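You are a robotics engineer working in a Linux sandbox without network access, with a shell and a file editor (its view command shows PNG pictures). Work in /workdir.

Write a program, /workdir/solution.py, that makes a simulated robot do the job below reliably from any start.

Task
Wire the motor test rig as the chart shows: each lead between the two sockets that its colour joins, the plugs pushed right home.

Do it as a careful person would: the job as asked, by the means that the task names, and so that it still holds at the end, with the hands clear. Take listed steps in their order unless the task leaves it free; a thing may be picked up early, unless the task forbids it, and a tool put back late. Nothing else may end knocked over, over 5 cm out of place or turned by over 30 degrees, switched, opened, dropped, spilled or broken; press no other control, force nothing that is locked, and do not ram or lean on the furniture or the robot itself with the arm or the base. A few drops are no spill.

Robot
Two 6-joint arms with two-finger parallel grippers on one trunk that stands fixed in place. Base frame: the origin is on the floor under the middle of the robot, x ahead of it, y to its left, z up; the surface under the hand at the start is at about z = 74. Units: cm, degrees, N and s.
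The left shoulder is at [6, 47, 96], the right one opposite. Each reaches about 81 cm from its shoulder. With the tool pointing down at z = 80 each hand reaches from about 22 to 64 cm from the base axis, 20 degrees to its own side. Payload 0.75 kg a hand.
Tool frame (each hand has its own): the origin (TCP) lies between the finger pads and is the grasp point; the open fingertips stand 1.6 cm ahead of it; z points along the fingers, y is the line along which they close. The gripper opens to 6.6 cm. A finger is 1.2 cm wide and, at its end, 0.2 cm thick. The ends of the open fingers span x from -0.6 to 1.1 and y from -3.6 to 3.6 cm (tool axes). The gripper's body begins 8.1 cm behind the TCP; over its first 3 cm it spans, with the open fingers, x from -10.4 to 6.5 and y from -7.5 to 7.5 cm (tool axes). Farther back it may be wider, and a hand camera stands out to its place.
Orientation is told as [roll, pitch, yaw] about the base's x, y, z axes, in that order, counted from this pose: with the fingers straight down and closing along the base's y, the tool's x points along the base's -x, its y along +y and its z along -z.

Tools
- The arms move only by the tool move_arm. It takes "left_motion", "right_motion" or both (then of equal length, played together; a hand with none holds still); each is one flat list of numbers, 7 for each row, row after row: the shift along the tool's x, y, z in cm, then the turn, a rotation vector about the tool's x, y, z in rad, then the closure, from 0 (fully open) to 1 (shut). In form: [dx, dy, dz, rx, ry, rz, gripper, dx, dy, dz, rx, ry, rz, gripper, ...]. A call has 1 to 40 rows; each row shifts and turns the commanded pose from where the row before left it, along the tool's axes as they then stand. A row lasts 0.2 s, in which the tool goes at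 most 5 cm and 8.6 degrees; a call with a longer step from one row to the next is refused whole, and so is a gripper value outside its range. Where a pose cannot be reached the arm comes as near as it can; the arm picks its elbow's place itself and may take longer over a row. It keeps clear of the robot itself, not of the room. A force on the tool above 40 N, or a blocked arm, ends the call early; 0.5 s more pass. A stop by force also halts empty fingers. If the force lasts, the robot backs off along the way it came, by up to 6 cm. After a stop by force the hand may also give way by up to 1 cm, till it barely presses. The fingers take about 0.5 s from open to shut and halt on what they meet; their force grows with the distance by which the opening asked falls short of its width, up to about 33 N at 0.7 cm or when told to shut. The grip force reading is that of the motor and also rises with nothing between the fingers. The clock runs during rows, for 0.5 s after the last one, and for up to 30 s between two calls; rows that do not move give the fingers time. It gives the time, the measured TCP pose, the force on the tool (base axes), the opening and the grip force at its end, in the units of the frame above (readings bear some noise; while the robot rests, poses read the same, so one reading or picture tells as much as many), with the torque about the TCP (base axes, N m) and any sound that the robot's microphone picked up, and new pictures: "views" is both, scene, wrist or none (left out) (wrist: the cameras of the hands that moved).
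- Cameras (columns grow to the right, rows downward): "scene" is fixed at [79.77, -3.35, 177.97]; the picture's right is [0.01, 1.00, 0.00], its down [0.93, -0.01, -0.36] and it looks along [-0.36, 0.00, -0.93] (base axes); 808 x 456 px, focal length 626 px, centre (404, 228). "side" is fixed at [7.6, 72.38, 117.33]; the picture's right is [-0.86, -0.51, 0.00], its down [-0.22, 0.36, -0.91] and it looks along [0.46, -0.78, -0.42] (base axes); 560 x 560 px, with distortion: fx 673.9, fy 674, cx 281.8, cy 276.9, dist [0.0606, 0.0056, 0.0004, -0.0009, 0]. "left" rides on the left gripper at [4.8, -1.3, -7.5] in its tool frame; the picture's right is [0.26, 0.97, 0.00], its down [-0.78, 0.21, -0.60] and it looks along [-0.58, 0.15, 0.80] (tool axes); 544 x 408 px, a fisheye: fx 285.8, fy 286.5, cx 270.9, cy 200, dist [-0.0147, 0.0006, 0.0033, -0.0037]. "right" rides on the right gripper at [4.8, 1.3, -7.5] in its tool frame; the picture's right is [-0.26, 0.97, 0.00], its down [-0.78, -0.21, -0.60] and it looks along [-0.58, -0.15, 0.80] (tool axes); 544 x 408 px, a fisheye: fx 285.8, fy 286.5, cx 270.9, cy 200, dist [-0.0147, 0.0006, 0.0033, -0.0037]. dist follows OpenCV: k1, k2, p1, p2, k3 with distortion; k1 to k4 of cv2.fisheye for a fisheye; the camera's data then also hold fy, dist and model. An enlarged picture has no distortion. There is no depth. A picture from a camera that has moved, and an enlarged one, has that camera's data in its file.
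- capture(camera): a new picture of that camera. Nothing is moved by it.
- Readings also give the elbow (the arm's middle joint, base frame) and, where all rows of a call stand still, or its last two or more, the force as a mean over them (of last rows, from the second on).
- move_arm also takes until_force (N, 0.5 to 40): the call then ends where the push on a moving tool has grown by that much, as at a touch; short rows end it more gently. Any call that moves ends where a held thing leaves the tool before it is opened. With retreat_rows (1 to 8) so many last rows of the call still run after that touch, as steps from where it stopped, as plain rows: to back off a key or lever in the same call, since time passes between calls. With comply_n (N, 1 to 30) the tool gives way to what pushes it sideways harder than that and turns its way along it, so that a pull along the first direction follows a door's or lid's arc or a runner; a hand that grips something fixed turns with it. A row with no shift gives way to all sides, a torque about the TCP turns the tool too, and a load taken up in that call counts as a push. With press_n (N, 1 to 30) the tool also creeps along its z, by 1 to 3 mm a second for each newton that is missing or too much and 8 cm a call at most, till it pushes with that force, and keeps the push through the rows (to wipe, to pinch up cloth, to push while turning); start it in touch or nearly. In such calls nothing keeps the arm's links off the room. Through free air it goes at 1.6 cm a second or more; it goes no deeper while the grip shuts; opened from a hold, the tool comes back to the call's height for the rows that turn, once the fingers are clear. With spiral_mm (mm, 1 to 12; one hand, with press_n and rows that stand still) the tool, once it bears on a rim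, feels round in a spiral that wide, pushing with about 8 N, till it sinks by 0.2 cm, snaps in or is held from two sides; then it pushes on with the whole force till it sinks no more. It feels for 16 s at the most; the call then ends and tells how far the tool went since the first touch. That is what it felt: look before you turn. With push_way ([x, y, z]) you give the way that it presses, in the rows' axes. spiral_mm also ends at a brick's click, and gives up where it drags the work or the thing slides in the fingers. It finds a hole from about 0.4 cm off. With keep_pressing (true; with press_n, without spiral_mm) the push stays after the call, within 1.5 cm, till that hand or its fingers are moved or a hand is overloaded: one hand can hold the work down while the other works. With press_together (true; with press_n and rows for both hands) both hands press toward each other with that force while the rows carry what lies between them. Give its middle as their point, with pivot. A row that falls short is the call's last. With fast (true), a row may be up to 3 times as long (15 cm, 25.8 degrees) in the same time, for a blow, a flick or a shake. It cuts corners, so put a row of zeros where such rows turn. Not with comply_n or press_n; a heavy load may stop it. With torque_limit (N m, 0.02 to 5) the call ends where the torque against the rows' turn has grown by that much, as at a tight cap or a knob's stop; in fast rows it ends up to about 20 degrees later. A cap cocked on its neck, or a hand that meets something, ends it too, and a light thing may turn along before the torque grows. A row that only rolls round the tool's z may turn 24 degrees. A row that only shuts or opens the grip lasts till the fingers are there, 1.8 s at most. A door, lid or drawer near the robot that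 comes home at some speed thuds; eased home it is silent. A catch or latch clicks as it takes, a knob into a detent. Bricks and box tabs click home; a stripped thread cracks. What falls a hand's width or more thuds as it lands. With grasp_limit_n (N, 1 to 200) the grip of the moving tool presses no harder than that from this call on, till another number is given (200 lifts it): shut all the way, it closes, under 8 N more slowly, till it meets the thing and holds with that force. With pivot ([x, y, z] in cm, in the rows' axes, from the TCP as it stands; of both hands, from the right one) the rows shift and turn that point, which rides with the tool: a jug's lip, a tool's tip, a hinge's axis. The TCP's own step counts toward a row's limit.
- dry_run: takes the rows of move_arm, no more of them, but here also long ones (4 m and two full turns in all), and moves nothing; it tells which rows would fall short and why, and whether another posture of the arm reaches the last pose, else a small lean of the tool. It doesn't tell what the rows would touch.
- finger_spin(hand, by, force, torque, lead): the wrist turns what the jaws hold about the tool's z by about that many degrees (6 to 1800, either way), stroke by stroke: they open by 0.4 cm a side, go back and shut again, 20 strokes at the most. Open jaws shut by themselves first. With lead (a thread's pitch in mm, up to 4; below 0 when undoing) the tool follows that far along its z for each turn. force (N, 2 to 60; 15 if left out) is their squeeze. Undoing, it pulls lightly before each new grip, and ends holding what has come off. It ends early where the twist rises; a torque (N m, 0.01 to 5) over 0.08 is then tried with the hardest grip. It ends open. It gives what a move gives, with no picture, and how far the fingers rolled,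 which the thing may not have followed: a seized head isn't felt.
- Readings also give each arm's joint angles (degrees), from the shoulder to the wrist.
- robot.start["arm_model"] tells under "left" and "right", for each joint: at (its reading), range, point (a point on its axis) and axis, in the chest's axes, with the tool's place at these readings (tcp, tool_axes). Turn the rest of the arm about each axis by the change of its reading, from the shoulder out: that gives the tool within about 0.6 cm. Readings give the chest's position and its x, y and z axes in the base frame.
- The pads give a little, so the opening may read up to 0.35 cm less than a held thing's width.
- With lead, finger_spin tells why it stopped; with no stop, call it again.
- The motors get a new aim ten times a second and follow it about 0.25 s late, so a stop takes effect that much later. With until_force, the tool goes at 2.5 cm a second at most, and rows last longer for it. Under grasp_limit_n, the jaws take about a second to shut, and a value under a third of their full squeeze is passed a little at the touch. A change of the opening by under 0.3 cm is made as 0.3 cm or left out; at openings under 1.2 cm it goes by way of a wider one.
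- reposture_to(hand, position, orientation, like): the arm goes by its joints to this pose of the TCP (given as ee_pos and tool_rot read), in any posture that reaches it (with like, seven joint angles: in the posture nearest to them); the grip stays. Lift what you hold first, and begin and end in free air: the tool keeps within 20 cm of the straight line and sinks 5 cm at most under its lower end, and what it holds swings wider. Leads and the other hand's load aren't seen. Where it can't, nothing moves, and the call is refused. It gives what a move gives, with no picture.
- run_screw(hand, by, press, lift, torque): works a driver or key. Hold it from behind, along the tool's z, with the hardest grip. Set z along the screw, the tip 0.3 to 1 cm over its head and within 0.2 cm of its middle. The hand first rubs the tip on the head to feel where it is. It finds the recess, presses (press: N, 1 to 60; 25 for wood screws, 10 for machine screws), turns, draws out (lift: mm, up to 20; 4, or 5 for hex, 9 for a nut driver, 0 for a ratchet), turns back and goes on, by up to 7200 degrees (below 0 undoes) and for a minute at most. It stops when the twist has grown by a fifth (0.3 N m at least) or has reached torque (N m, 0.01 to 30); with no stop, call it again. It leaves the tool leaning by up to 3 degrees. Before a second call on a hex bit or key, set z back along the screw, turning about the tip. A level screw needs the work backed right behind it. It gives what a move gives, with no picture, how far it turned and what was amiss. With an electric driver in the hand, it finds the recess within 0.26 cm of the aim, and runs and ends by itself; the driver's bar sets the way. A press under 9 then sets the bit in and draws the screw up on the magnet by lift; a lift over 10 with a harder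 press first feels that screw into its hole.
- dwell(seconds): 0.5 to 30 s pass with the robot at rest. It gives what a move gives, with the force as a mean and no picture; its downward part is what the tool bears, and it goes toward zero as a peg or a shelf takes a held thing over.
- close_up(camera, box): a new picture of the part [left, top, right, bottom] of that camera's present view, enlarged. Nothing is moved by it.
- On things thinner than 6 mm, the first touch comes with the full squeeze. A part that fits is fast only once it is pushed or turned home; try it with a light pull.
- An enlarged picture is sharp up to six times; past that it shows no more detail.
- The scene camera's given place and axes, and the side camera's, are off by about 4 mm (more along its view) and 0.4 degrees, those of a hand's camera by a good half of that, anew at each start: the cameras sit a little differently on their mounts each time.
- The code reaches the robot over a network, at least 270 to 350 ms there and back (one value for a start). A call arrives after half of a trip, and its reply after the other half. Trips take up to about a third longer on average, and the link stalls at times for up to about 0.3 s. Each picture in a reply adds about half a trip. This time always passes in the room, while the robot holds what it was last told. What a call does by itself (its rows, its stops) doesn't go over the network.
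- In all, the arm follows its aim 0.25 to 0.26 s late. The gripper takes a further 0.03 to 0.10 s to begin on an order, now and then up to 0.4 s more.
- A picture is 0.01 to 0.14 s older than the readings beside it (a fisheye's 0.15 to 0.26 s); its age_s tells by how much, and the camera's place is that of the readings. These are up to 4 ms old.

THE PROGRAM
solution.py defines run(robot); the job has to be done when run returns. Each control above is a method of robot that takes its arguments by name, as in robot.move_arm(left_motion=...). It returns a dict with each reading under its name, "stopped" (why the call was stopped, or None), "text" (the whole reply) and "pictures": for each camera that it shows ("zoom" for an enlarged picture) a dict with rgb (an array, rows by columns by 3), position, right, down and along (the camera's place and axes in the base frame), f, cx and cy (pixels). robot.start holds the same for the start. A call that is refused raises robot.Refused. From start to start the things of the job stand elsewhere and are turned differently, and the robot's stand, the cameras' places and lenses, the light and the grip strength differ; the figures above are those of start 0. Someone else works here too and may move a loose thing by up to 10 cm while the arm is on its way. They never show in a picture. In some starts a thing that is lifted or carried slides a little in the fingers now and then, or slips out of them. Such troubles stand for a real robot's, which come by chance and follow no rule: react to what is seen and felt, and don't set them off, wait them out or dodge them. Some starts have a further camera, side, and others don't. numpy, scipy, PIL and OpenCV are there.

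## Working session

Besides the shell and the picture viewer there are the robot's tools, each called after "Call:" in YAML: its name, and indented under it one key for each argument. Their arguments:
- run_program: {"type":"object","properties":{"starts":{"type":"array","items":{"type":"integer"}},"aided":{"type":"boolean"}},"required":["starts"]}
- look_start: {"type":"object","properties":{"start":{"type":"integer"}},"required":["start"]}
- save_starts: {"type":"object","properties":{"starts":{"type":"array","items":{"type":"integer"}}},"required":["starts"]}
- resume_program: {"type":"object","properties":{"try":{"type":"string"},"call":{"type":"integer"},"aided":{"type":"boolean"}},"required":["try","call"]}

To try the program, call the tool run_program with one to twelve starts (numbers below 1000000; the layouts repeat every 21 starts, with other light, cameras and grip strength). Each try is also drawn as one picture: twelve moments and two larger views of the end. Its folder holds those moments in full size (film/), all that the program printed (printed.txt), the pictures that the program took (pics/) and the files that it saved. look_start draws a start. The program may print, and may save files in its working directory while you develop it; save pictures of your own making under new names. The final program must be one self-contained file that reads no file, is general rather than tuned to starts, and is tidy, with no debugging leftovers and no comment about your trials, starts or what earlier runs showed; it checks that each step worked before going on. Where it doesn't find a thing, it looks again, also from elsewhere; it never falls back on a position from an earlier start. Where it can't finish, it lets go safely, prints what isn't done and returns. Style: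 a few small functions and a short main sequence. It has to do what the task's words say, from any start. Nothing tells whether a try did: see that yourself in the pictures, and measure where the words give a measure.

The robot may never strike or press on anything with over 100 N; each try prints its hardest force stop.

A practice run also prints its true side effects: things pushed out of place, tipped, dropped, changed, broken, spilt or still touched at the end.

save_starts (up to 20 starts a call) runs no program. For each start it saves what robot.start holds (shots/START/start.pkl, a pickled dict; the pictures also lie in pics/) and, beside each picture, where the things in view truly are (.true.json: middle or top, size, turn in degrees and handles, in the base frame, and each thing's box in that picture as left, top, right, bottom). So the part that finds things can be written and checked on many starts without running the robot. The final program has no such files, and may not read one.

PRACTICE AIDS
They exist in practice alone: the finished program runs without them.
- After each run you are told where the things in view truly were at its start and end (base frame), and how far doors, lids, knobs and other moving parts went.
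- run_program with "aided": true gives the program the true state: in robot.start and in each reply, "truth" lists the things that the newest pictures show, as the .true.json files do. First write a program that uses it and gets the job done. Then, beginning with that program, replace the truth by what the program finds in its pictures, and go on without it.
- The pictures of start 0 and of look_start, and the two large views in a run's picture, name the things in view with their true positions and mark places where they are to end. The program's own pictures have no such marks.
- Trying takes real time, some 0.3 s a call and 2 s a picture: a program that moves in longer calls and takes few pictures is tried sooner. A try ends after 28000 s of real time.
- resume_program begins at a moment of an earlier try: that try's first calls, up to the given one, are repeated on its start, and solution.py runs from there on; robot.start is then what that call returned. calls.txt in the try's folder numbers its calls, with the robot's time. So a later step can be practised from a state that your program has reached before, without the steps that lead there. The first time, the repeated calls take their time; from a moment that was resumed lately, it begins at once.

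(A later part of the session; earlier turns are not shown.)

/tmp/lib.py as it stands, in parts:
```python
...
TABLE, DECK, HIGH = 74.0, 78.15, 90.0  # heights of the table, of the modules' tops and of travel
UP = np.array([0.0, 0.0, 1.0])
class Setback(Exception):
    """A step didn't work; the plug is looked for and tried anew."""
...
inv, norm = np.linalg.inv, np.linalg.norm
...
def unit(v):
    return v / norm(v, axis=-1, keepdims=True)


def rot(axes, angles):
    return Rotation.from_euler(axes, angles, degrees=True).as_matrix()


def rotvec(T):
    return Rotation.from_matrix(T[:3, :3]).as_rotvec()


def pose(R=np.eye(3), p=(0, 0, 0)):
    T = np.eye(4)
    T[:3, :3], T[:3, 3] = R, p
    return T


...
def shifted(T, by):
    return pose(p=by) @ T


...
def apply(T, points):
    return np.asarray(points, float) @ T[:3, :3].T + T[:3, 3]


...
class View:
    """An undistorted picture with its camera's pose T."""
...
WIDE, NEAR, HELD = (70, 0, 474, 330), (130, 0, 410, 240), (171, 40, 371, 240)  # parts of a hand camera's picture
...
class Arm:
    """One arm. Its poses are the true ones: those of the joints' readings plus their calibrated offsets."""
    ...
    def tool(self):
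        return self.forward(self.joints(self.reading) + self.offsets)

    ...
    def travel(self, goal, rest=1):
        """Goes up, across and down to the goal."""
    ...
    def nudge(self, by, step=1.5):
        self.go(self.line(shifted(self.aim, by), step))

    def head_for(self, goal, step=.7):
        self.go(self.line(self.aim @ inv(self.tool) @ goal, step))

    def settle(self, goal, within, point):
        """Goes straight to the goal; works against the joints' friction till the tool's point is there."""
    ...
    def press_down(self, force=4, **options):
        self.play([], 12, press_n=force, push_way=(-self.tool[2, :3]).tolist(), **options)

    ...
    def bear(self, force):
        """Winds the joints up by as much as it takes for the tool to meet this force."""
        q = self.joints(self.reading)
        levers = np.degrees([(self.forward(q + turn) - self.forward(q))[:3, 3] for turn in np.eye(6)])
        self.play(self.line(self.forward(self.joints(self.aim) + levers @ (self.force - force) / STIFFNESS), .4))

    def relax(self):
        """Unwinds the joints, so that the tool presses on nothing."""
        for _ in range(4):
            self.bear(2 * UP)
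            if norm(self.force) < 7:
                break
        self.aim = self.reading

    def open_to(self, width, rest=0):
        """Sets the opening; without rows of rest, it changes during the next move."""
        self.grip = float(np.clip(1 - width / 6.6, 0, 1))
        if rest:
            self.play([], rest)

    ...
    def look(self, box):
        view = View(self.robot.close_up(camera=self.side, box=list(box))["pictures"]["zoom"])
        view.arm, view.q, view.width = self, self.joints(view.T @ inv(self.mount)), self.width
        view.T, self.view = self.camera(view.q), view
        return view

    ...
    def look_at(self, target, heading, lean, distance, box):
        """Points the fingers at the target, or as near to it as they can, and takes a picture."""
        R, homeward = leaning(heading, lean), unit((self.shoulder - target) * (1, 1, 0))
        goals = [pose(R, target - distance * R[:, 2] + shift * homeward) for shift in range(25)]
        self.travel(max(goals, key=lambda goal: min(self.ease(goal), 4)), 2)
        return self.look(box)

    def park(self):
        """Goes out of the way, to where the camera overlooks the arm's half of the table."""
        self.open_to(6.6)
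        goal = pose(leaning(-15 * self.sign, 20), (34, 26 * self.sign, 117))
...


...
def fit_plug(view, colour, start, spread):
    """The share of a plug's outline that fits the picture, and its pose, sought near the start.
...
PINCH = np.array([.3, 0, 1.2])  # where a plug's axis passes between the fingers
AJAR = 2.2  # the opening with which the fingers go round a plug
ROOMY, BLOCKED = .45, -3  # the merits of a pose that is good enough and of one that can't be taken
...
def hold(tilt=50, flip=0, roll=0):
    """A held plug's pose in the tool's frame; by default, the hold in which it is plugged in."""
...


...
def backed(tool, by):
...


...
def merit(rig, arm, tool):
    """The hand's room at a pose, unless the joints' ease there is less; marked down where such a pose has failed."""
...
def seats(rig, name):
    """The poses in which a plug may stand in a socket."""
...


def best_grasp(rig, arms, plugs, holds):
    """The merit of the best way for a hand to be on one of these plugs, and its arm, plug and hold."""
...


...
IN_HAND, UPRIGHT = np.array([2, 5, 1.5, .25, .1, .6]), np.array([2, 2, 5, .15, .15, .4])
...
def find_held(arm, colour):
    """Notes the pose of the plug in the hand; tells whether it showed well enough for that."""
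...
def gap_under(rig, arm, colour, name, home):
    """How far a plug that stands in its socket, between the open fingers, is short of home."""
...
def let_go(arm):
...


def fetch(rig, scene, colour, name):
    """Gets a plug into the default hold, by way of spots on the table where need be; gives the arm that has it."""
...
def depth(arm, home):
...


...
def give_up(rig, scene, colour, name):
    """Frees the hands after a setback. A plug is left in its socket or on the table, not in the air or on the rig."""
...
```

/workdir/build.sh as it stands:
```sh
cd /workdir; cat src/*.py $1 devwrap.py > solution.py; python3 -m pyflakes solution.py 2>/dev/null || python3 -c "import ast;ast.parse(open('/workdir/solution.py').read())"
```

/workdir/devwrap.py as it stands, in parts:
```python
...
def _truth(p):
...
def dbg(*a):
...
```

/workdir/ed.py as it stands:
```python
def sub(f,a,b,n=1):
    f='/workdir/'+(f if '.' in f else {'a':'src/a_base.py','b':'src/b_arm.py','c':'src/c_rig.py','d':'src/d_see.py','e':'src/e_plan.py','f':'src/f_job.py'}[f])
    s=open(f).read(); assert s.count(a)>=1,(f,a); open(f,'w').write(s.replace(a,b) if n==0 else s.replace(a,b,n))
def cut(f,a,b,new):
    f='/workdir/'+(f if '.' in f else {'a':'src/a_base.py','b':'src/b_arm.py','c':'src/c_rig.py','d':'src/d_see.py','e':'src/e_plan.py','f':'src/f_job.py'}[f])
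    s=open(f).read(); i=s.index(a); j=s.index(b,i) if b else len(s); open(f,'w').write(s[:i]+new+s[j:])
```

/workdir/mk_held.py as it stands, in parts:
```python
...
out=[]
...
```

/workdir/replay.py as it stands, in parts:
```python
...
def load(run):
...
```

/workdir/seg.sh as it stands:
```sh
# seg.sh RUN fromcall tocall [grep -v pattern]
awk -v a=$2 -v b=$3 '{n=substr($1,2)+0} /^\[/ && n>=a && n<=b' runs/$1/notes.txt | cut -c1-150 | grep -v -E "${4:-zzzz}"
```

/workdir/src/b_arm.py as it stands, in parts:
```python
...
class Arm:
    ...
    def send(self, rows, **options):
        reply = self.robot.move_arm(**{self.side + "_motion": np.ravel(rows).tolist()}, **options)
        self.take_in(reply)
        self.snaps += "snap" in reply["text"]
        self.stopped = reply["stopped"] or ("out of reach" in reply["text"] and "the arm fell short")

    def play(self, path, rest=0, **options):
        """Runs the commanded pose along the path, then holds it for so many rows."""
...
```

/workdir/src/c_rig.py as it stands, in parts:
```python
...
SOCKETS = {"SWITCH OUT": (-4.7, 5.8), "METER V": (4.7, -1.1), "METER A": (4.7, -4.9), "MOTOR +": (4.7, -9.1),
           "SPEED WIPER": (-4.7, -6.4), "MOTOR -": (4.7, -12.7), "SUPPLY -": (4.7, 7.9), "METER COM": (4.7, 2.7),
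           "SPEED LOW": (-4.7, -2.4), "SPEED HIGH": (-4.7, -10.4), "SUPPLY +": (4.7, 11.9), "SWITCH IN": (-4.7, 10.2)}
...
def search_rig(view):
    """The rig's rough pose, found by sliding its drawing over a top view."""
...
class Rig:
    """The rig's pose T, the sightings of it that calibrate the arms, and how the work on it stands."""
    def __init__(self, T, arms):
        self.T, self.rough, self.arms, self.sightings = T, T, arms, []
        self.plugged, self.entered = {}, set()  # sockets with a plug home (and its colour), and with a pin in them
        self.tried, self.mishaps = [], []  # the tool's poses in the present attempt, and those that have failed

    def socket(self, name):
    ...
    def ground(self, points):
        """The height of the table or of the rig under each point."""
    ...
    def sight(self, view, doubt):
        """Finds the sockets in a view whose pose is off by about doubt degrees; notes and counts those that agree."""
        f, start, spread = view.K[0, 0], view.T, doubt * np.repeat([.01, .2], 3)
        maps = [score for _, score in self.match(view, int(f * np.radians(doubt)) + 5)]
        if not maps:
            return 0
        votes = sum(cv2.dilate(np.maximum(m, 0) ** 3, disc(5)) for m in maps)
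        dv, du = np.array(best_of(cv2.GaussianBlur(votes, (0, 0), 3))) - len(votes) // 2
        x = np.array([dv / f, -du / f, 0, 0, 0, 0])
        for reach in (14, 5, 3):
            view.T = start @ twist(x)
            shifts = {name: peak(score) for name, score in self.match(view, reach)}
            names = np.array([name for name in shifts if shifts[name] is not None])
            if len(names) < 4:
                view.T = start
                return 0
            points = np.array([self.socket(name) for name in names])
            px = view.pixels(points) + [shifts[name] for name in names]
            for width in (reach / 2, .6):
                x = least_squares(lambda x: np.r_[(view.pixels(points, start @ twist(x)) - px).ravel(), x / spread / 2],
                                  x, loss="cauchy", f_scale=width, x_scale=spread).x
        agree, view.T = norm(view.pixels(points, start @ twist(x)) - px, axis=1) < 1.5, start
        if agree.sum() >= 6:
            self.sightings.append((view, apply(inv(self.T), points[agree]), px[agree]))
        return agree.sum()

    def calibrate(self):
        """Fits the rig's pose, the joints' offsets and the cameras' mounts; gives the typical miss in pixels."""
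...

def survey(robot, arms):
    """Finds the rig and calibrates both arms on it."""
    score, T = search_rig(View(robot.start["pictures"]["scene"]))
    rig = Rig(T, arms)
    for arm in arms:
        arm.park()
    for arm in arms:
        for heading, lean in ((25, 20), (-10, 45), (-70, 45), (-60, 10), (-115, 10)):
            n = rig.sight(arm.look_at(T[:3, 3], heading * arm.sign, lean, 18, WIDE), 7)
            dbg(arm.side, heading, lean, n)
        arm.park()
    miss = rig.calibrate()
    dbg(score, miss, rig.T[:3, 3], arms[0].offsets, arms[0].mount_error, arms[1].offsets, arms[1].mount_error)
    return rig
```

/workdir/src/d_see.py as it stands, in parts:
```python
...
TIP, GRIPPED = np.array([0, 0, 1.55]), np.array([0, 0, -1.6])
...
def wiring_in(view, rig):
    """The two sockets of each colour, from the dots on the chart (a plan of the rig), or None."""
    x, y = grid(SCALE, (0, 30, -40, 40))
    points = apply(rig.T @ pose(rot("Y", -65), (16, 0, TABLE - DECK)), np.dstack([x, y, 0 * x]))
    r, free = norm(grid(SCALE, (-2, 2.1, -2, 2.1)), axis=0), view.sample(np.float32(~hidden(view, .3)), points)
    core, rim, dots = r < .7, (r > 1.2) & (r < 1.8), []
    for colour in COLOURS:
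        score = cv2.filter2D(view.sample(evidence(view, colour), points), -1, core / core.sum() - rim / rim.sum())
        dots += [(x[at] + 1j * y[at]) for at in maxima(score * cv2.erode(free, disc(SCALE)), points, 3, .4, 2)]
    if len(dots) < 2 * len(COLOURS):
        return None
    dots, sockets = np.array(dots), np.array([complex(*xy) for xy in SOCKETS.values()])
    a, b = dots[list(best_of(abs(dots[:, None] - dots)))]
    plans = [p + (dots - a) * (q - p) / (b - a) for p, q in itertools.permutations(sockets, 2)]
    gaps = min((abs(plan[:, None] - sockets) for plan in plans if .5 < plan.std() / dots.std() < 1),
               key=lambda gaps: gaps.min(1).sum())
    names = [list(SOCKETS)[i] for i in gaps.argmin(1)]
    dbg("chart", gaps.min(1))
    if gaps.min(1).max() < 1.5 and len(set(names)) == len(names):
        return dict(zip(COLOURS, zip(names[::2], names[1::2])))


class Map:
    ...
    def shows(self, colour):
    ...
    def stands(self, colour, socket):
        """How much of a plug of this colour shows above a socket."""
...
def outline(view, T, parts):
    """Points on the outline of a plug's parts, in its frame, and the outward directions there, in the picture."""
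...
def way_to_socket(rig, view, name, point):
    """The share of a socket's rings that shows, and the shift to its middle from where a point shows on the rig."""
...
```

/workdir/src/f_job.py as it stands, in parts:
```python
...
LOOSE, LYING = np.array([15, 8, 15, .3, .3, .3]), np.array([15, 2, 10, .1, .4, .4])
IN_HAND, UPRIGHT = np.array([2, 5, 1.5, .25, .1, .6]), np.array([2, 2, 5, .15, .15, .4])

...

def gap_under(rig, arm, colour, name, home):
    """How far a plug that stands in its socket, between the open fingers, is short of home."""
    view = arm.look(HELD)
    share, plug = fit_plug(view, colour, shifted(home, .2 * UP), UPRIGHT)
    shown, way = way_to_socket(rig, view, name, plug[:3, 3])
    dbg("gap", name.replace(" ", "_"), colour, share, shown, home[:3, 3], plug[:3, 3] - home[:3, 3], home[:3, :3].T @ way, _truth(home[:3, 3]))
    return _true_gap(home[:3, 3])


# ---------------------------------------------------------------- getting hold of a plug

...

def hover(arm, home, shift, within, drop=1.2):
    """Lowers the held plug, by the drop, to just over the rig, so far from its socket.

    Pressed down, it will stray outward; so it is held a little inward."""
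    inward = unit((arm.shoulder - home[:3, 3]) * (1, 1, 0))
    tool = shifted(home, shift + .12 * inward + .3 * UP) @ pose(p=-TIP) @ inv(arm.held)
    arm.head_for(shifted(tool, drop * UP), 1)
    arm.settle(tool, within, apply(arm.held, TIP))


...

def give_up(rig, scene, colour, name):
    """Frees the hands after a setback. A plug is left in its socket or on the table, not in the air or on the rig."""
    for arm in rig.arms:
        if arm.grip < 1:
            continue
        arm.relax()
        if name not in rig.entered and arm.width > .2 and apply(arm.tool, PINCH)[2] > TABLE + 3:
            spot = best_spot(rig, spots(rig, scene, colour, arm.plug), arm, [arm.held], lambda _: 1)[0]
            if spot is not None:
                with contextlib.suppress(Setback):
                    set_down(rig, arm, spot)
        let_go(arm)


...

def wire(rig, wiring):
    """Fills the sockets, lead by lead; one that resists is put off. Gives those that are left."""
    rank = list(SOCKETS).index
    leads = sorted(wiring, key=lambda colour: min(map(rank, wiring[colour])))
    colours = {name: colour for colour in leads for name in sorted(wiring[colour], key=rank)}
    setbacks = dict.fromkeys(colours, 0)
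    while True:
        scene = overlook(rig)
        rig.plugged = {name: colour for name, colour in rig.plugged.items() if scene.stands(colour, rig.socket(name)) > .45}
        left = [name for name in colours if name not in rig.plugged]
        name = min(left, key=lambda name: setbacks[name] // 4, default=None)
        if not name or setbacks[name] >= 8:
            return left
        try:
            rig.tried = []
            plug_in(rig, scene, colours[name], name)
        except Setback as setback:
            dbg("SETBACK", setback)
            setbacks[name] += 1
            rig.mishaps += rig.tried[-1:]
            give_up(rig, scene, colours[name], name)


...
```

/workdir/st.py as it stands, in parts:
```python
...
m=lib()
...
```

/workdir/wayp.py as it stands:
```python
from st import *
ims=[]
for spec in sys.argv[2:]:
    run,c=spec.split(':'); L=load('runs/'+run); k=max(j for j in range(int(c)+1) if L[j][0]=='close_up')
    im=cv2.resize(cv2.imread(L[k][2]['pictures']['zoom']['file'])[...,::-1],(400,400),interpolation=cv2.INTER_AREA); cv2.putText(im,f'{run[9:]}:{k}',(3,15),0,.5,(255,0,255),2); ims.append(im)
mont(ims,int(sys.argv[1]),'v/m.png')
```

```bash
cd /workdir && python3 mk_held.py $(ls runs | grep -E "^02[89]") && cat > t_h4.py <<'E'
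from st import *
from multiprocessing import Pool
D=[o for o in pickle.load(open('held.pkl','rb')) if o['t']['tilt']<45 and o['t']['centre'][2]>80.3]
D=[o for k,o in enumerate(D) if o['t']['tilt']>4 or k%6==0]
def get(o):
    arm=m.Arm.__new__(m.Arm); arm.__dict__.update(o['arm']); v=m.View.__new__(m.View); v.__dict__.update(o['v']); v.arm=arm; v.rgb=cv2.imread(o['file'])[...,::-1].copy(); return arm,v
def one(a):
    o,SP=a; arm,v=get(o)
    share,T=m.fit_plug(v,o['col'],arm.plug,np.array(SP))
    return share,np.degrees(np.arccos(-T[2,2])),o['t']['tilt'],*(m.inv(arm.tool@m.hold())@T@m.pose(p=m.GRIPPED))[:3,3]-m.GRIPPED, np.degrees(m.rotvec(m.inv(arm.tool@m.hold())@T))[1]
if __name__=='__main__':
    cv2.setNumThreads(1); print(len(D))
    for SP in eval(sys.argv[1]):
        A=np.array(Pool(2).map(one,[(o,SP) for o in D])); e=A[:,1]-A[:,2]; big=A[:,2]>4
        print(SP,'small: err',np.percentile(e[~big],[0,10,50,90,100]).round(1),'big',np.percentile(e[big],[0,10,50,90,100]).round(1),'share',np.percentile(A[:,0],[0,10,50]).round(2))
    for o,a in zip(D,A):
        if a[2]>5: print(o['run'],o['i'],o['col'],a)
E
time python3 t_h4.py "[(2,5,1.5,.25,.1,.6),(2,10,1.5,.25,.1,.6),(2,15,1.5,.4,.1,.6),(4,10,3,.15,.1,.6)]"
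```

```text
347
Counter({('blue', False): 53, ('yellow', False): 46, ('red', False): 46, ('black', False): 45, ('green', False): 45, ('yellow', True): 24, ('blue', True): 23, ('green', True): 22, ('red', True): 22, ('black', True): 21})
61
(2, 5, 1.5, 0.25, 0.1, 0.6) small: err [-2.8 -2.4 -1.   0.9  2.2] big [-20.4 -13.3  -3.7  -1.8  -0.3] share [0.42 0.64 0.76]
(2, 10, 1.5, 0.25, 0.1, 0.6) small: err [-2.8 -2.3 -1.   1.8 12.1] big [-19.4  -6.6  -2.9  -1.1   0.1] share [0.36 0.65 0.76]
(2, 15, 1.5, 0.4, 0.1, 0.6) small: err [-2.8 -2.4 -0.8  2.  12.8] big [-19.1  -5.6  -2.7  -0.4   0. ] share [0.37 0.67 0.77]
(4, 10, 3, 0.15, 0.1, 0.6) small: err [-2.8 -2.2 -1.   1.2  7.4] big [-15.3  -7.6  -2.8  -0.7   0.1] share [0.34 0.64 0.76]
029_start15 444 black [0.71 3.83 7.   0.1  0.09 0.1  4.75]
029_start17 287 blue [ 0.76  7.16 10.    0.08  0.06  0.34  9.24]
029_start17 293 blue [ 0.71 12.66 28.    0.33  0.03  0.29 20.92]
029_start17 437 blue [ 0.83  3.12  9.    0.21 -0.03  0.36  7.24]
029_start17 547 blue [0.8  3.97 8.   0.04 0.06 0.28 5.95]
029_start17 552 blue [ 0.75 15.   17.    0.1   0.06  0.32 20.02]
029_start17 826 black [ 0.84  4.35  6.    0.29  0.11 -0.36  2.05]
029_start2 61 yellow [ 0.78  3.47  6.    0.05 -0.08  0.19  0.72]
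029_start2 374 black [ 0.81  2.88  6.    0.32  0.   -0.05  3.43]
029_start2 379 black [ 0.81  4.46  6.    0.41  0.04 -0.19  7.66]
029_start2 633 green [ 0.75  3.34  7.    0.27 -0.06 -0.05 -2.43]
029_start2 637 green [ 0.64  2.9   7.    0.29 -0.06 -0.02  3.15]
029_start2 864 red [ 0.64  7.91 12.    0.23 -0.09  1.1  11.09]
029_start2 870 red [ 0.68  5.94 18.    0.63 -0.11  0.93  5.81]
029_start3 289 blue [ 0.79 10.44 12.    0.49 -0.03 -0.34 16.91]
029_start3 939 yellow [ 0.56  5.8   6.    0.23  0.07  0.86 -6.33]
029_start7 226 blue [ 0.83  2.39  7.    0.35 -0.02  0.02  2.4 ]
029_start7 232 blue [ 0.78  5.54  6.    0.47 -0.02 -0.07  6.52]
029_start7 693 red [ 0.76  7.11  7.    0.05 -0.02 -0.2   6.09]
029_start9 552 green [ 0.57 10.93 21.    0.46  0.07 -0.18 16.26]
real	0m21.394s
user	0m39.869s
sys	0m0.600s
```

```bash
cd /workdir && grep -E "left the tool|slipped|askew" runs/02[789]*/notes.txt | cut -c6-120 | awk '{print $1,$2,$3,$4,$5,$6,$7,$8,$9,$10,$11,$12,$13}' | tr '\n' ';' | sed 's/notes.txt://g; s/SETBACK the plug//g'; echo; sh seg.sh 029_start2 907 945 "settle|  cross" | cut -c1-130;  sh seg.sh 029_start3 88 175 "settle|  cross|inspect" | cut -c1-130
```

```text
027_start2/[555]  slipped        ;027_start9/[509] STOP stopped in row 6 (right hand): the held thing left the;027_start9/[509] SETBACK stopped in row 6 (right hand): the held thing left the;027_start9/[607]  slipped        ;027_start9/[899]  slipped        ;028_start4/[202] STOP stopped in row 2 (left hand): the held thing left the;028_start4/[202] SETBACK stopped in row 2 (left hand): the held thing left the;028_start7/[81] STOP stopped in row 8 (right hand): the held thing left the;028_start7/[81] SETBACK stopped in row 8 (right hand): the held thing left the;029_start11/[166]  lies askew in the fingers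    ;029_start11/[310]  lies askew in the fingers    ;029_start12/[525]  lies askew in the fingers    ;029_start13/[136]  lies askew in the fingers    ;029_start13/[176]  slipped out       ;029_start13/[217]  lies askew in the fingers    ;029_start13/[285]  slipped out       ;029_start2/[404] STOP stopped in row 4 (right hand): the held thing left the;029_start2/[813] STOP stopped in row 6 (left hand): the held thing left the;029_start2/[930] STOP stopped in row 15 (left hand): the held thing left the;029_start2/[930] SETBACK stopped in row 15 (left hand): the held thing left the;029_start3/[134]  slipped out       ;029_start3/[170]  slipped out       ;029_start3/[210]  slipped out       ;029_start3/[247]  lies askew in the fingers    ;
[907] inspect 1.13 [0.7  0.82 0.82] [50.21 11.54 74.16] [-70.84   3.9 ] T[49.9, 11.4, 74.6]/89
[907] MOVE SUPPLY + left (49.7,13.0,74.5)@-71 [ -0.   0. -95.] 1.27 (52.1,18.7,74.5)@-135 turn
[910] near 1.13 0.77 [49.42 13.2  74.51] [ 0.01 -0.23  0.29] [ 0.61 -0.4   6.04]
[917] grip 1.04 [-0.26  0.22 -0.17] T[50.0, 11.5, 74.6]/90
[925] turned 1.12 [ 0.   -0.69  0.67] [1.95 2.16 0.5 ] T[51.4, 18.2, 75.1]/108
[926] regrip 1.04 T[51.4, 18.2, 75.1]/108
[929] held 0.66 1.04 [ 0.52 -0.08 -0.04] [-0.77  7.36  0.73] T[51.0, 18.7, 78.4]/108
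[929] seat SUPPLY + 1.35 -70.0
[930] STOP stopped in row 15 (left hand): the held thing left the tool; the commanded pose is now the
[930] SETBACK stopped in row 15 (left hand): the held thing left the tool; the commanded pose is now the measured one
[938] plugs red 1.20[52.1  8.8 74.6] 0.83[51.2 11.7 74.6] 0.57[46.9  7.3 74.6]
[944] inspect 1.11 [0.88 0.86 0.76] [51.44  9.02 75.4 ] [-118.74   21.12] T[51.5, 8.6, 75.4]/61
[944] MOVE SUPPLY + left (52.2,10.0,74.5)@-124 [-18.   0. -80.] 1.52 (51.4,19.1,74.5)@-105 lay out
[88] MOVE METER A left (35.7,19.3,74.5)@-33 [ 18.   0. -80.] 1.06 (31.9,-12.7,74.5)@45 lay out
[92] near 1.16 0.78 [35.62 19.42 74.52] [0.02 0.03 0.09] [-1.32 -0.42  3.75]
[96] grip 1.09 [ 0.44 -0.    0.1 ] T[36.4, 19.1, 74.6]/90
[113] MOVE METER A right (36.1,-9.6,74.9)@55 [ -0.   0. -95.] 1.52 (36.0,-19.2,74.5)@90 turn
[117] near 1.12 0.84 [36.16 -9.69 74.89] [-0.02 -0.05  0.05] [ 0.   -0.29  3.53]
[122] grip 1.09 [-0.58  0.14  0.16] T[36.7, -8.5, 74.6]/91
[130] turned 1.13 [0.03 0.14 0.22] [0.01 0.7  1.61] T[36.1, -17.8, 74.9]/92
[131] regrip 0.0 T[38.1, -12.5, 74.6]/90
[134] SETBACK the plug slipped out
[142] plugs yellow 1.16[ 38.1 -12.3  74.6] 0.58[41.  -3.8 74.6] 0.53[39.8 -8.6 74.6]
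[148] MOVE METER A right (37.5,-13.7,74.9)@68 [  -0.    0. -110.] 1.22 (36.0,-19.2,74.5)@90 turn
[152] near 1.07 0.76 [ 37.47 -13.97  74.91] [-0.04 -0.1   0.28] [1.53 0.25 7.5 ]
[159] grip 1.05 [-0.46  0.19 -0.06] T[37.9, -12.4, 74.6]/90
[167] turned 1.13 [0.05 0.48 0.64] [-0.2   1.66  2.24] T[35.7, -18.1, 74.9]/100
[168] regrip 0.27 T[36.0, -15.5, 74.6]/90
[170] SETBACK the plug slipped out
```

```bash
cd /workdir && python3 wayp.py 4 029_start11:590 029_start3:638 029_start2:598 029_start12:463 029_start2:495 029_start13:637 029_start8:154 029_start15:487; grep -h "^\[.*\] gap" runs/029*/notes.txt | python3 -c "
import sys,re,numpy as np
z=[float(re.search(r'\[[^\]]*\] gap.*?\[(.*?)\]',l)[1].split()[2]) for l in sys.stdin]; print(np.percentile(np.array(z)-78.15,[0,2,10,50,90,98,100]).round(2))"; grep -h "^\[.*\] way" runs/029*/notes.txt | awk '$3<0.5' | cut -c1-120
```

```text
[-0.17 -0.1  -0.07  0.02  0.14  0.17  0.21]
[632] way 0.38 [-0.58 -0.63  0.  ] [ 0.19 -0.1  -0.21] T[44.3, -6.9, 80.8]/3
[351] way 0.34 [0.62 0.7  0.  ] [ 0.19  0.07 -0.11] T[55.0, -22.5, 80.8]/2
[434] way 0.33 [0.17 0.89 0.  ] [ 0.11 -0.   -0.08] T[54.9, -18.0, 80.8]/1
[360] way 0.17 [-0.11 -0.22  0.  ] [-0.38 -0.55 -0.01] T[54.6, -22.6, 80.8]/3
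[791] way 0.48 [-0.73  0.16  0.  ] [ 0.27 -0.06  0.  ] T[53.8, 2.4, 80.8]/2
[511] way 0.49 [-0.41 -0.29  0.  ] [ 0.18 -0.14  0.06] T[53.6, 2.5, 80.8]/1
[133] way 0.49 [-0.66 -0.01  0.  ] [-0.1  -0.01 -0.12] T[53.8, -4.5, 80.8]/2
[255] way 0.3 [-0.25 -0.6   0.  ] [ 0.32 -0.02 -0.15] T[44.7, -6.1, 80.8]/1
[270] way 0.41 [-0.03 -0.86  0.  ] [ 0.26 -0.01 -0.14] T[44.7, -5.8, 80.8]/1
[346] way 0.38 [0.17 0.75 0.  ] [ 0.14 -0.02 -0.01] T[54.8, -28.0, 80.8]/2
[400] way 0.19 [ 0.67 -0.5   0.  ] [ 0.16 -0.09 -0.05] T[53.5, -6.4, 80.8]/2
```

View /workdir/v/m.png

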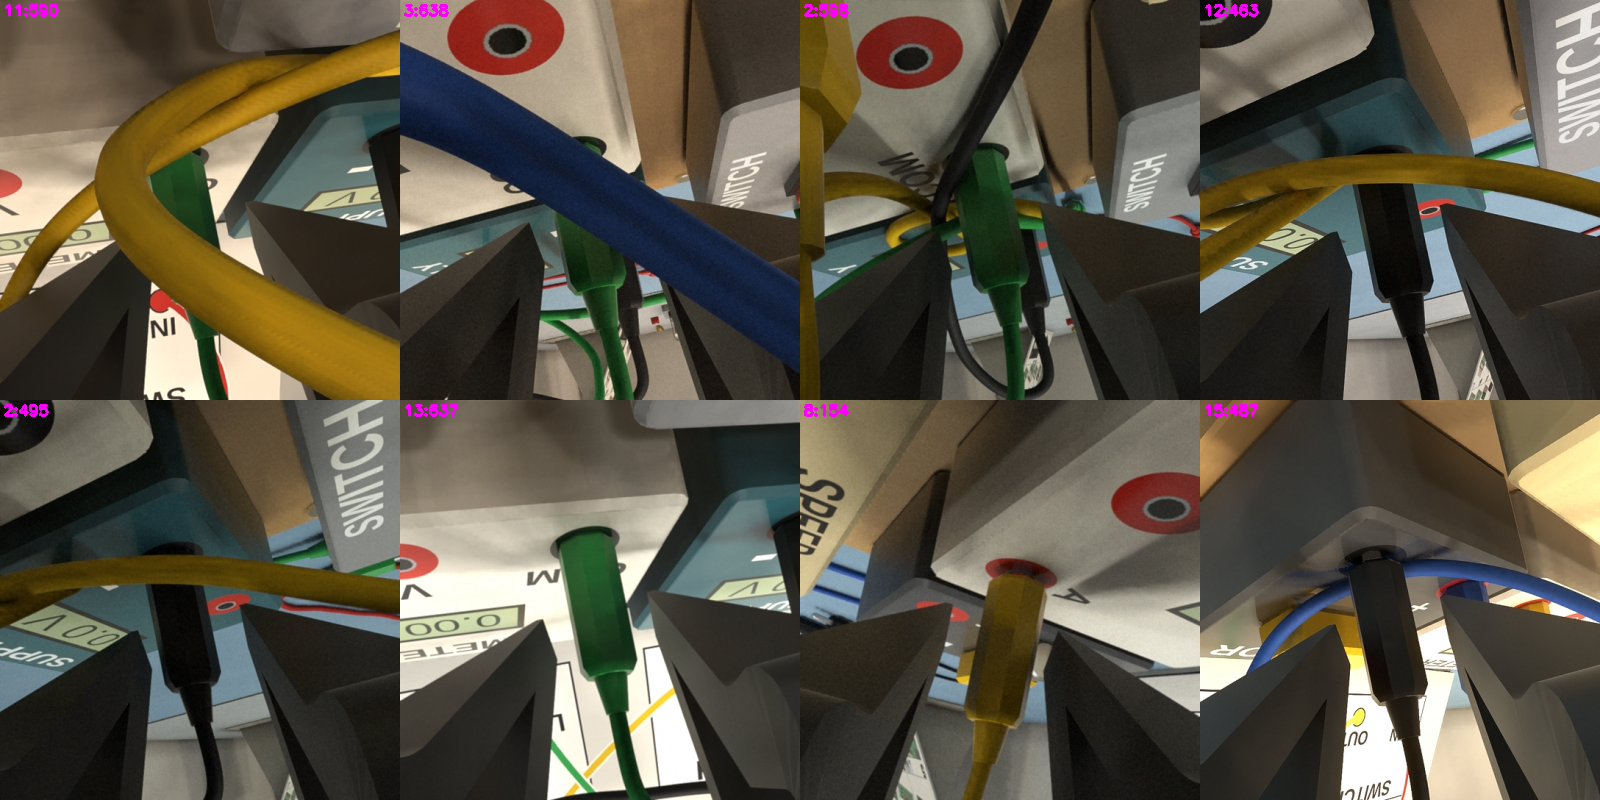

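```bash
cd /workdir && grep -H "^\[.*\] spiral" runs/02[789]*/notes.txt | python3 -c "
import sys,re,numpy as np
R=[];N=[]
for l in sys.stdin:
    g=re.search(r'runs/(\S+)/notes.txt:\[(\d+)\] spiral \[(.*?)\] \[(.*?)\] T\[(.*?)\]/(\d+)',l)
    if g:
        d=np.array(g[3].split(),float); R.append((np.hypot(*d[:2]),-d[2],float(g[5].split(',')[2]),int(g[6]))); N.append(g[1]+':'+g[2])
R=np.array(R); ok=(R[:,2]<80.1)&(R[:,3]<8); print(len(R),ok.sum()); print(np.percentile(R[ok,:2],[0,5,50,90,98,100],axis=0).T.round(2))
for n,r in zip(N,R):
    if not (r[2]<80.1 and r[3]<8) or r[0]>.4: print(n,r.round(2))
"
```

```text
213 196
[[0.   0.02 0.07 0.15 0.23 0.31]
 [0.81 0.91 1.02 1.2  1.54 1.66]]
027_start0:221 [ 0.09  0.53 80.3   4.  ]
027_start2:379 [7.00e-02 5.60e-01 8.03e+01 4.00e+00]
027_start2:770 [ 0.53  0.51 80.4  13.  ]
027_start4:294 [ 0.29  0.55 80.3   8.  ]
027_start6:416 [ 1.09  0.47 80.6  27.  ]
027_start6:482 [ 1.58  0.49 80.4  40.  ]
027_start9:952 [ 0.33  0.64 80.3   2.  ]
029_start12:896 [ 0.2   0.79 80.3   4.  ]
029_start17:297 [ 1.13  1.7  79.4  31.  ]
029_start17:441 [ 0.32  0.21 80.7  14.  ]
029_start17:560 [ 0.43  1.86 79.4  37.  ]
029_start2:649 [ 0.4  0.8 80.3 37. ]
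029_start2:881 [ 0.12  1.36 80.1  44.  ]
029_start3:920 [8.00e-02 6.30e-01 8.03e+01 7.00e+00]
029_start8:146 [8.00e-02 5.70e-01 8.03e+01 1.00e+00]
029_start8:262 [ 8.50e-01 -5.00e-02  8.08e+01  5.00e+00]
029_start9:562 [ 0.9   1.33 79.6  30.  ]
```

```bash
cd /workdir && for f in runs/02[79]*/notes.txt; do echo -n "$f "; head -12 $f | awk 'NR<=10{printf "%s ",$5} NR==11{printf "| %s %s ",$2,$3} NR==12{print $2,$3,$4,$5}'; done | cut -c6-; cat runs/029_start2/calls.txt | tail -2; cat sm.py
```

```text
027_start0/notes.txt 10 12 12 12 10 12 12 11 11 11 | 0.70125073 0.24 chart [0. 0.4 0.06
027_start1/notes.txt 10 12 11 11 7 12 12 11 9 10 | 0.6473578 0.29 chart [0. 0.58 0.24
027_start11/notes.txt 10 12 12 10 7 12 12 11 11 10 | 0.568521 0.31 chart [0.62 0. 0.51
027_start2/notes.txt 7 12 12 12 10 12 12 12 11 11 | 0.7471032 0.21 chart [0.39 0. 0.29
027_start3/notes.txt 9 12 12 12 8 12 12 12 11 10 | 0.6785614 0.23 chart [0. 0.94 0.67
027_start4/notes.txt 6 12 12 12 9 12 12 12 10 10 | 0.7191565 0.23 chart [0. 0.09 0.13
027_start5/notes.txt 11 12 12 12 8 11 12 12 11 10 | 0.71807474 0.23 chart [0.47 0. 0.68
027_start6/notes.txt 9 12 12 12 9 11 12 12 10 11 | 0.7325038 0.2 chart [0. 0.11 0.21
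027_start7/notes.txt 10 12 12 11 8 12 12 12 12 11 | 0.5575514 0.18 chart [1.22 0. 1.3
027_start9/notes.txt 6 12 12 11 8 12 12 12 11 11 | 0.67307603 0.21 chart [0.44 0. 0.3
029_start11/notes.txt 10 12 12 10 7 12 12 11 11 10 | 0.568521 0.29 chart [0.72 0. 0.61
029_start12/notes.txt 8 12 12 11 9 11 12 11 8 11 | 0.5182434 0.25 chart [0. 0.11 0.25
029_start13/notes.txt 10 12 12 11 7 12 12 12 11 10 | 0.72394645 0.2 chart [0.84 0. 1.04
029_start15/notes.txt 8 12 12 12 9 12 12 12 11 11 | 0.6839404 0.24 chart [0. 0.68 0.22
029_start17/notes.txt 10 12 12 11 7 11 12 12 11 10 | 0.6338414 0.2 chart [0. 0.19 0.13
029_start2/notes.txt 7 12 12 12 10 12 12 12 12 11 | 0.7471032 0.24 chart [0.41 0. 0.29
029_start3/notes.txt 10 12 11 12 8 12 12 12 11 10 | 0.6785614 0.2 chart [0. 0.85 0.2
029_start7/notes.txt 10 12 12 12 8 12 12 12 12 11 | 0.5575514 0.2 chart [1.26 0. 1.42
029_start8/notes.txt 12 12 12 11 10 12 12 12 11 10 | 0.723923 0.21 chart [0. 0.49 0.17
029_start9/notes.txt 0 12 12 11 8 11 12 12 11 11 | 0.67307603 0.24 chart [0. 0.32 0.02
1135 1982.5 s close_up
1136 1983.0 s close_up
import sys,re
short={"the plug lies awkwardly":'awk',"the plug isn't where":'notthere',"the fingers didn't":'nogrip',"the plug slipped":'slip',"the plug didn't snap":'nosnap',"no hand":'nohand',"the arm fell":'short',"no plug":'noplug',"the plug didn't stay":'gone',"the pin didn":"nohole","the plug fell":'fell'}
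for run in sys.argv[1:]:
    print(run); line=''; 
    for l in open(f'runs/{run}/notes.txt'):
        w=l.replace('[',' ').replace(']',' ').split()
        if len(w)<2: continue
        k=w[1]
        if k=='MOVE': line+=f"{w[0]}{w[4][0].upper()}"+{'take':'d','turn':'t','out':'l','rake':'k','True':'t','False':'l'}[w[-1]]
        elif k=='landed': line+='.' if w[2]=='False' else ('v' if float(w[5])>.2 else 'x')
        elif k=='way': line+='?' if float(w[2])<.3 else '.'
        elif k=='spiral': line+='v' if float(w[4])<-.5 else 'x'
        elif k=='PULLED': line+=' PULL '
        elif k=='STOP': line+='#'
        elif k=='bear': line+='-' if 'True' not in l else '!'
        elif k=='wig': line+='' if line[-1]=='W' else 'W'
        elif k=='regrasp': line+='RS'[int(w[2])]
        elif k=='STANDING': line+=' '+w[0]+'stand'
        elif k=='inspect': line+=' i'
        elif k=='SETBACK':
            t=l.split('SETBACK ')[1].strip(); line+=f"<{w[0]} "+next((v for a,v in short.items() if t.startswith(a)),re.sub(r'stopped in row \d+ \(\w+ hand\): ','',t)[:22])+'>'
        elif k in('DONE','GAVE'): print('  ',w[0],'ok ' if k=='DONE' else 'NO ',' '.join(w[2:4] if k=='DONE' else w[3:5]).ljust(11),line); line=''
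        elif k=='Traceback' or 'Error' in l: print(l[:150].strip())
    if line: print('  ...',line)
```

```bash
cd /workdir && cp -r src old/src_029 && cat > /tmp/e6.py <<'E'
import sys; sys.path.insert(0,'/workdir')
from ed import *
cut('f','def gap_under(','# ---------------------------------------------------------------- getting hold','''def is_home(rig, arm, colour, name, least):
    """Whether the plug that stands in a socket, between the open fingers, shows no gap under it; and at least
    so much of its outline."""
    view, home = arm.look(HELD), rig.entered[name][1]
    share, plug = fit_plug(view, colour, shifted(home, .2 * UP), UPRIGHT)
    ray, off = plug[:3, 3] - view.T[:3, 3], plug[:3, 3] - home[:3, 3]
    gap = off[2] - ray[2] * (off[:2] @ ray[:2]) / (ray[:2] @ ray[:2]) / 2
    shown, way = way_to_socket(rig, view, name, plug[:3, 3])
    dbg("gap", name.replace(" ", "_"), colour, share, shown, home[:3, 3], off, home[:3, :3].T @ way, gap, _truth(home[:3, 3]))
    return share > least and gap < .13 and not (shown > .25 and way @ home[:3, 0] > .25)


''')
cut('f','def hover(','def give_up(','''def over(arm, home, shift):
    """The tool's pose in which the held plug's tip is just over the rig, so far from its socket.

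    Pressed down, it will stray outward; so it is held a little inward."""
    inward = unit((arm.shoulder - home[:3, 3]) * (1, 1, 0))
    return shifted(home, shift + .12 * inward + .3 * UP) @ pose(p=-TIP) @ inv(arm.held)


def hover(arm, tool, within):
    """Comes to a pose from above, as it will go on."""
    arm.head_for(shifted(tool, 1.2 * UP), 1)
    arm.settle(tool, within, apply(arm.held, TIP))


def shove(arm, forces, enough):
    """Pushes ever harder on a plug in its socket, rocking it, till it snaps in or the hand has gone far enough."""
    arm.snaps = 0
    for step, force in enumerate(forces):
        if arm.snaps or enough():
            break
        arm.bear(rot("Z", 135 * step) @ (5 * (step > 2), 0, force))
        dbg("  bear", force, apply(arm.plug, TIP), arm.force, arm.snaps > 0, _truth(arm.plug[:3, 3] - UP))
    arm.relax()


def come_aside(rig, arm, name, home):
    """Lowers the plug off to one side of its socket. From there its body will push away a cord that crosses over."""
    sides = [over(arm, home, rot("Z", angle + 110 * rig.snags[name]) @ (3, 0, 1.2)) for angle in range(0, 360, 20)]
    side = max(sides, key=lambda tool: min(merit(rig, arm, tool), ROOMY))
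    dbg("side", (side @ arm.held)[:3, 3] - home[:3, 3], merit(rig, arm, side))
    arm.head_for(shifted(side, 7 * UP), 1)
    hover(arm, side, .4)


def touch_down(rig, arm, colour, name, home):
    """Sets the pin down beside the socket, where the picture shows how far off it is. Gives the plug's pose
    at home as the arm reads it, and the doubt about that in mm."""
    shifts = [rot("Z", angle) @ (.7, 0, 0) for angle in range(0, 360, 30)]
    besides = [over(arm, home, shift) for shift in shifts if rig.ground(home[:3, 3] + 3 * shift) == DECK]
    hover(arm, max(besides, key=lambda tool: merit(rig, arm, shifted(tool, -.85 * UP))), .25)
    arm.press_down()
    find_held(arm, colour)
    tip = apply(arm.plug, TIP)
    shown, way = way_to_socket(rig, arm.view, name, tip)
    dbg("way", shown, home[:3, :3].T @ way, home[:3, :3].T @ (tip + way - rig.socket(name)), _truth(tip))
    arm.relax()
    arm.nudge(2 * UP)
    if abs(tip[2] - DECK) > .35:
        return home, 6
    return (pose(home[:3, :3], tip + way), 3) if shown > .3 else (shifted(home, (tip[2] - DECK) * UP), 6)


def enter(arm, colour, home, doubt):
    """Lets the pin feel its way into the socket; tells whether it is in."""
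    hover(arm, over(arm, home, 0), .1)
    arm.press_down(6, spiral_mm=doubt)
    dbg("spiral", apply(arm.plug, TIP) - home[:3, 3], arm.force, _truth(home[:3, 3]))
    shove(arm, (14, 20), lambda: not .45 < depth(arm, home) < 1.7)
    sunk, strayed = depth(arm, home) > .75, norm((apply(arm.plug, TIP) - home[:3, 3])[:2]) > .35
    if sunk and strayed and not (find_held(arm, colour) and arm.plug[2, 2] < -.99):
        raise Setback("the plug toppled in the fingers")
    return sunk


def insert(rig, arm, colour, name):
    """Carries the plug that has been picked up to its socket and gets the pin in."""
    arm.nudge(5 * UP)
    seen = find_held(arm, colour)
    seat = best_grasp(rig, [arm], seats(rig, name), [arm.held])[2]
    rig.tried.append(seat @ inv(arm.held))
    dbg("seat", name, merit(rig, arm, rig.tried[-1]), np.degrees(np.arctan2(-seat[1, 0], -seat[0, 0])))
    arm.travel(shifted(rig.tried[-1], 8 * UP), 2)
    for _ in range(3):
        if not (find_held(arm, colour) or seen):
            raise Setback("the plug lies askew in the fingers")
        if rig.snags[name]:
            come_aside(rig, arm, name, seat)
        home, doubt = touch_down(rig, arm, colour, name, seat)
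        if enter(arm, colour, home, doubt):
            rig.entered[name] = arm, pose(home[:3, :3], (*apply(arm.plug, (0, 0, 1))[:2], home[2, 3]))
            return
        arm.nudge(4 * UP)
    raise Setback("the pin didn't find the socket")


def push_home(rig, colour, name):
    """Pushes the plug that stands in a socket right home; one that stops short, as on a cord, is pulled out again.

    It is taken anew for each push: let go, it rights itself, and tilted it would jam."""
    arm, home = rig.entered[name]
    arm.held = hold()
    for pushes in range(4):
        arm.open_to(AJAR, 3)
        arm.settle(shifted(home, .45 * UP) @ inv(arm.held), .15, PINCH)
        if is_home(rig, arm, colour, name, .45 if pushes < 2 else .25):
            return
        arm.open_to(0, 4)
        dbg("regrasp", 0, arm.width, apply(arm.plug, TIP) - home[:3, 3], _truth(home[:3, 3]))
        if not .9 < arm.width < 1.3:
            raise Setback("the plug couldn't be taken in its socket")
        if pushes < 3:
            shove(arm, (14, 21, 26, 29, 31, 33)[:4 + 2 * pushes], lambda: depth(arm, home) > 1.7)
    shove(arm, (-10, -16, -21, -25, -28, -28, -28), lambda: depth(arm, home) < -.2)
    dbg("PULLED", depth(arm, home), arm.width, _truth(home[:3, 3]))
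    if depth(arm, home) < .3 and arm.width > .85:
        del rig.entered[name]
        rig.snags[name] += 1
    raise Setback("the plug stops short of home")


def plug_in(rig, scene, colour, name):
    if name in rig.entered:
        arm, home = rig.entered[name]
        dbg("STANDING", name)
        arm.open_to(AJAR + .8)
        arm.travel(backed(shifted(home, UP) @ inv(hold()), 4))
        arm.settle(backed(shifted(home, UP) @ inv(hold()), 2), .3, PINCH)
    else:
        arm = fetch(rig, scene, colour, name)
        insert(rig, arm, colour, name)
    push_home(rig, colour, name)
    rig.plugged[name] = colour
    dbg("DONE", name, _truth(rig.socket(name)))
    let_go(arm)


''')
cut('f','def wire(','','''def retried(step, *arguments):
    for _ in range(2):
        with contextlib.suppress(Setback):
            return step(*arguments)
    return step(*arguments)


def wire(rig, wiring):
    """Fills the sockets, lead by lead; one that resists is put off."""
    rank = list(SOCKETS).index
    leads = sorted(wiring, key=lambda colour: min(map(rank, wiring[colour])))
    colours = {name: colour for colour in leads for name in sorted(wiring[colour], key=rank)}
    setbacks = dict.fromkeys(colours, 0)
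    while True:
        scene = retried(overlook, rig)
        for name in list(rig.entered):
            if scene.stands(colours[name], rig.socket(name)) < .45:
                dbg("GONE", name, scene.stands(colours[name], rig.socket(name)))
                del rig.entered[name]
                rig.plugged.pop(name, None)
        left = [name for name in colours if name not in rig.plugged]
        if not left:
            return
        name = min(left, key=lambda name: setbacks[name] // 4)
        if setbacks[name] >= 12:
            raise Setback("no plug is home in " + ", ".join(left))
        try:
            rig.tried = []
            plug_in(rig, scene, colours[name], name)
        except Setback as setback:
            dbg("SETBACK", setback)
            setbacks[name] += 1
            rig.mishaps += rig.tried[-1:]
            give_up(rig, scene, colours[name], name)


def run(robot):
    arms = [Arm(robot, side) for side in ("left", "right")]
    try:
        rig = retried(survey, robot, arms)
        retried(overlook, rig)
        wire(rig, retried(read_chart, rig))
        print("All five leads are plugged in as the chart shows.")
    except Setback as setback:
        print("The wiring isn't finished:", setback)
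        for arm in arms:
            with contextlib.suppress(Setback):
                arm.park()
''')
sub('c','''        self.plugged, self.entered = {}, set()  # sockets with a plug home (and its colour), and with a pin in them
''','''        self.entered = {}  # for each socket with a pin in it: the arm that put it there, and the plug's pose at home
        self.plugged = {}  # for each socket with a plug right home: its colour
        self.snags = dict.fromkeys(SOCKETS, 0)  # how often a plug has stopped short of home
''')
cut('c','def survey(','','''def survey(robot, arms):
    """Finds the rig and calibrates both arms on it."""
    for arm in arms:
        arm.offsets, arm.mount_error = np.zeros((2, 6))
        arm.park()
    score, T = search_rig(View(robot.capture(camera="scene")["pictures"]["scene"]))
    rig = Rig(T, arms)
    for arm in arms:
        good = 0
        for heading, lean in ((25, 20), (-10, 45), (-70, 45), (-60, 10), (-115, 10), (-35, 30), (0, 25), (-90, 30)):
            if good < 5:
                good += rig.sight(arm.look_at(T[:3, 3], heading * arm.sign, lean, 18, WIDE), 7)
        arm.park()
        dbg(arm.side, good)
        if good < 3:
            raise Setback("the rig wasn't found")
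    miss = rig.calibrate()
    dbg(score, miss, rig.T[:3, 3], arms[0].offsets, arms[0].mount_error, arms[1].offsets, arms[1].mount_error)
    if miss > 1:
        raise Setback("the pictures of the rig don't agree")
    return rig
''')
sub('c','''notes and counts those that agree."""''','''notes them if enough agree."""''')
sub('c','''        if not maps:
            return 0''','''        if not maps:
            return False''')
sub('c','''                view.T = start
                return 0''','''                view.T = start
                return False''')
sub('c','        return agree.sum()\n','        return agree.sum() >= 6\n')
sub('d','''    names = [list(SOCKETS)[i] for i in gaps.argmin(1)]
    dbg("chart", gaps.min(1))
    if gaps.min(1).max() < 1.5 and len(set(names)) == len(names):
''','''    names, terms = [list(SOCKETS)[i] for i in gaps.argmin(1)], np.c_[dots, dots.conj(), np.ones(len(dots))]
    misses = abs((terms @ np.linalg.pinv(terms) - np.eye(len(dots))) @ sockets[gaps.argmin(1)])
    dbg("chart", gaps.min(1).max(), misses.max())
    if misses.max() < 1 and len(set(names)) == len(names):
''')
sub('f','IN_HAND, UPRIGHT = np.array([2, 5,','IN_HAND, UPRIGHT = np.array([2, 7,')
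sub('b','''        reply = self.robot.move_arm(**{self.side + "_motion": np.ravel(rows).tolist()}, **options)
''','''        try:
            reply = self.robot.move_arm(**{self.side + "_motion": np.ravel(rows).tolist()}, **options)
        except self.robot.Refused as refusal:
            self.aim = self.reading
            raise Setback(str(refusal)) from refusal
''')
E
python3 /tmp/e6.py && tail -5 src/c_rig.py && head -c 300 src/d_see.py && cat > t_chart.py <<'E'
from st import *
import glob
m.dbg=lambda *a:print(*[np.round(x,2) if not isinstance(x,str) else x for x in a],end=' ')
for run in sorted(glob.glob('runs/02[789]*')):
    L=load(run); i=next(i for i,(n,k,r) in enumerate(L) if n=='close_up' and k['box']==[100,0,444,240])
    rig,arm,v=view(L,i); w=m.wiring_in(v,rig); print(run[5:],w and sorted(w['black']+w['red']+w['blue']+w['green']+w['yellow'])==sorted(set(m.SOCKETS)-{'METER V','SPEED HIGH'}))
E
python3 t_chart.py
```

```text
    miss = rig.calibrate()
    dbg(score, miss, rig.T[:3, 3], arms[0].offsets, arms[0].mount_error, arms[1].offsets, arms[1].mount_error)
    if miss > 1:
        raise Setback("the pictures of the rig don't agree")
    return rig


# ---------------------------------------------------------------- leads in pictures

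COLOURS = {"red": (.1, .5), "yellow": (0, .5), "green": (.05, .35), "blue": (.2, .42), "black": (.1, .55)}
SCALE = 8  # pixels per cm in top views


def ring(radius, z):
    angles = np.radians(np.arange(22.5, 36chart 0.4 0.21 027_start0 True
chart 0.66 0.28 027_start1 True
chart 0.62 0.23 027_start11 True
chart 0.41 0.21 027_start2 True
chart 0.94 0.38 027_start3 True
chart 0.5 0.2 027_start4 True
chart 0.97 0.25 027_start5 True
chart 0.52 0.19 027_start6 True
chart 1.36 0.46 027_start7 True
chart 0.44 0.19 027_start9 TrueTraceback (most recent call last):
  File "/workdir/t_chart.py", line 5, in <module>
    L=load(run); i=next(i for i,(n,k,r) in enumerate(L) if n=='close_up' and k['box']==[100,0,444,240])
                   ~~~~^^^^^^^^^^^^^^^^^^^^^^^^^^^^^^^^^^^^^^^^^^^^^^^^^^^^^^^^^^^^^^^^^^^^^^^^^^^^^^^^
StopIteration
```

```bash
cd /workdir && sh build.sh && grep -n "_true_gap\|_truth" solution.py | grep -v "dbg(" ; sed -i "s/elif k=='PULLED': line+=' PULL '/elif k=='PULLED': line+=' PULL '\n        elif k=='GONE': line+=' GONE:'+w[2]+w[3]+' '\n        elif k=='side': line+='s'/" sm.py
```

```text
1300:def _truth(p):
1304:def _true_gap(p):
```

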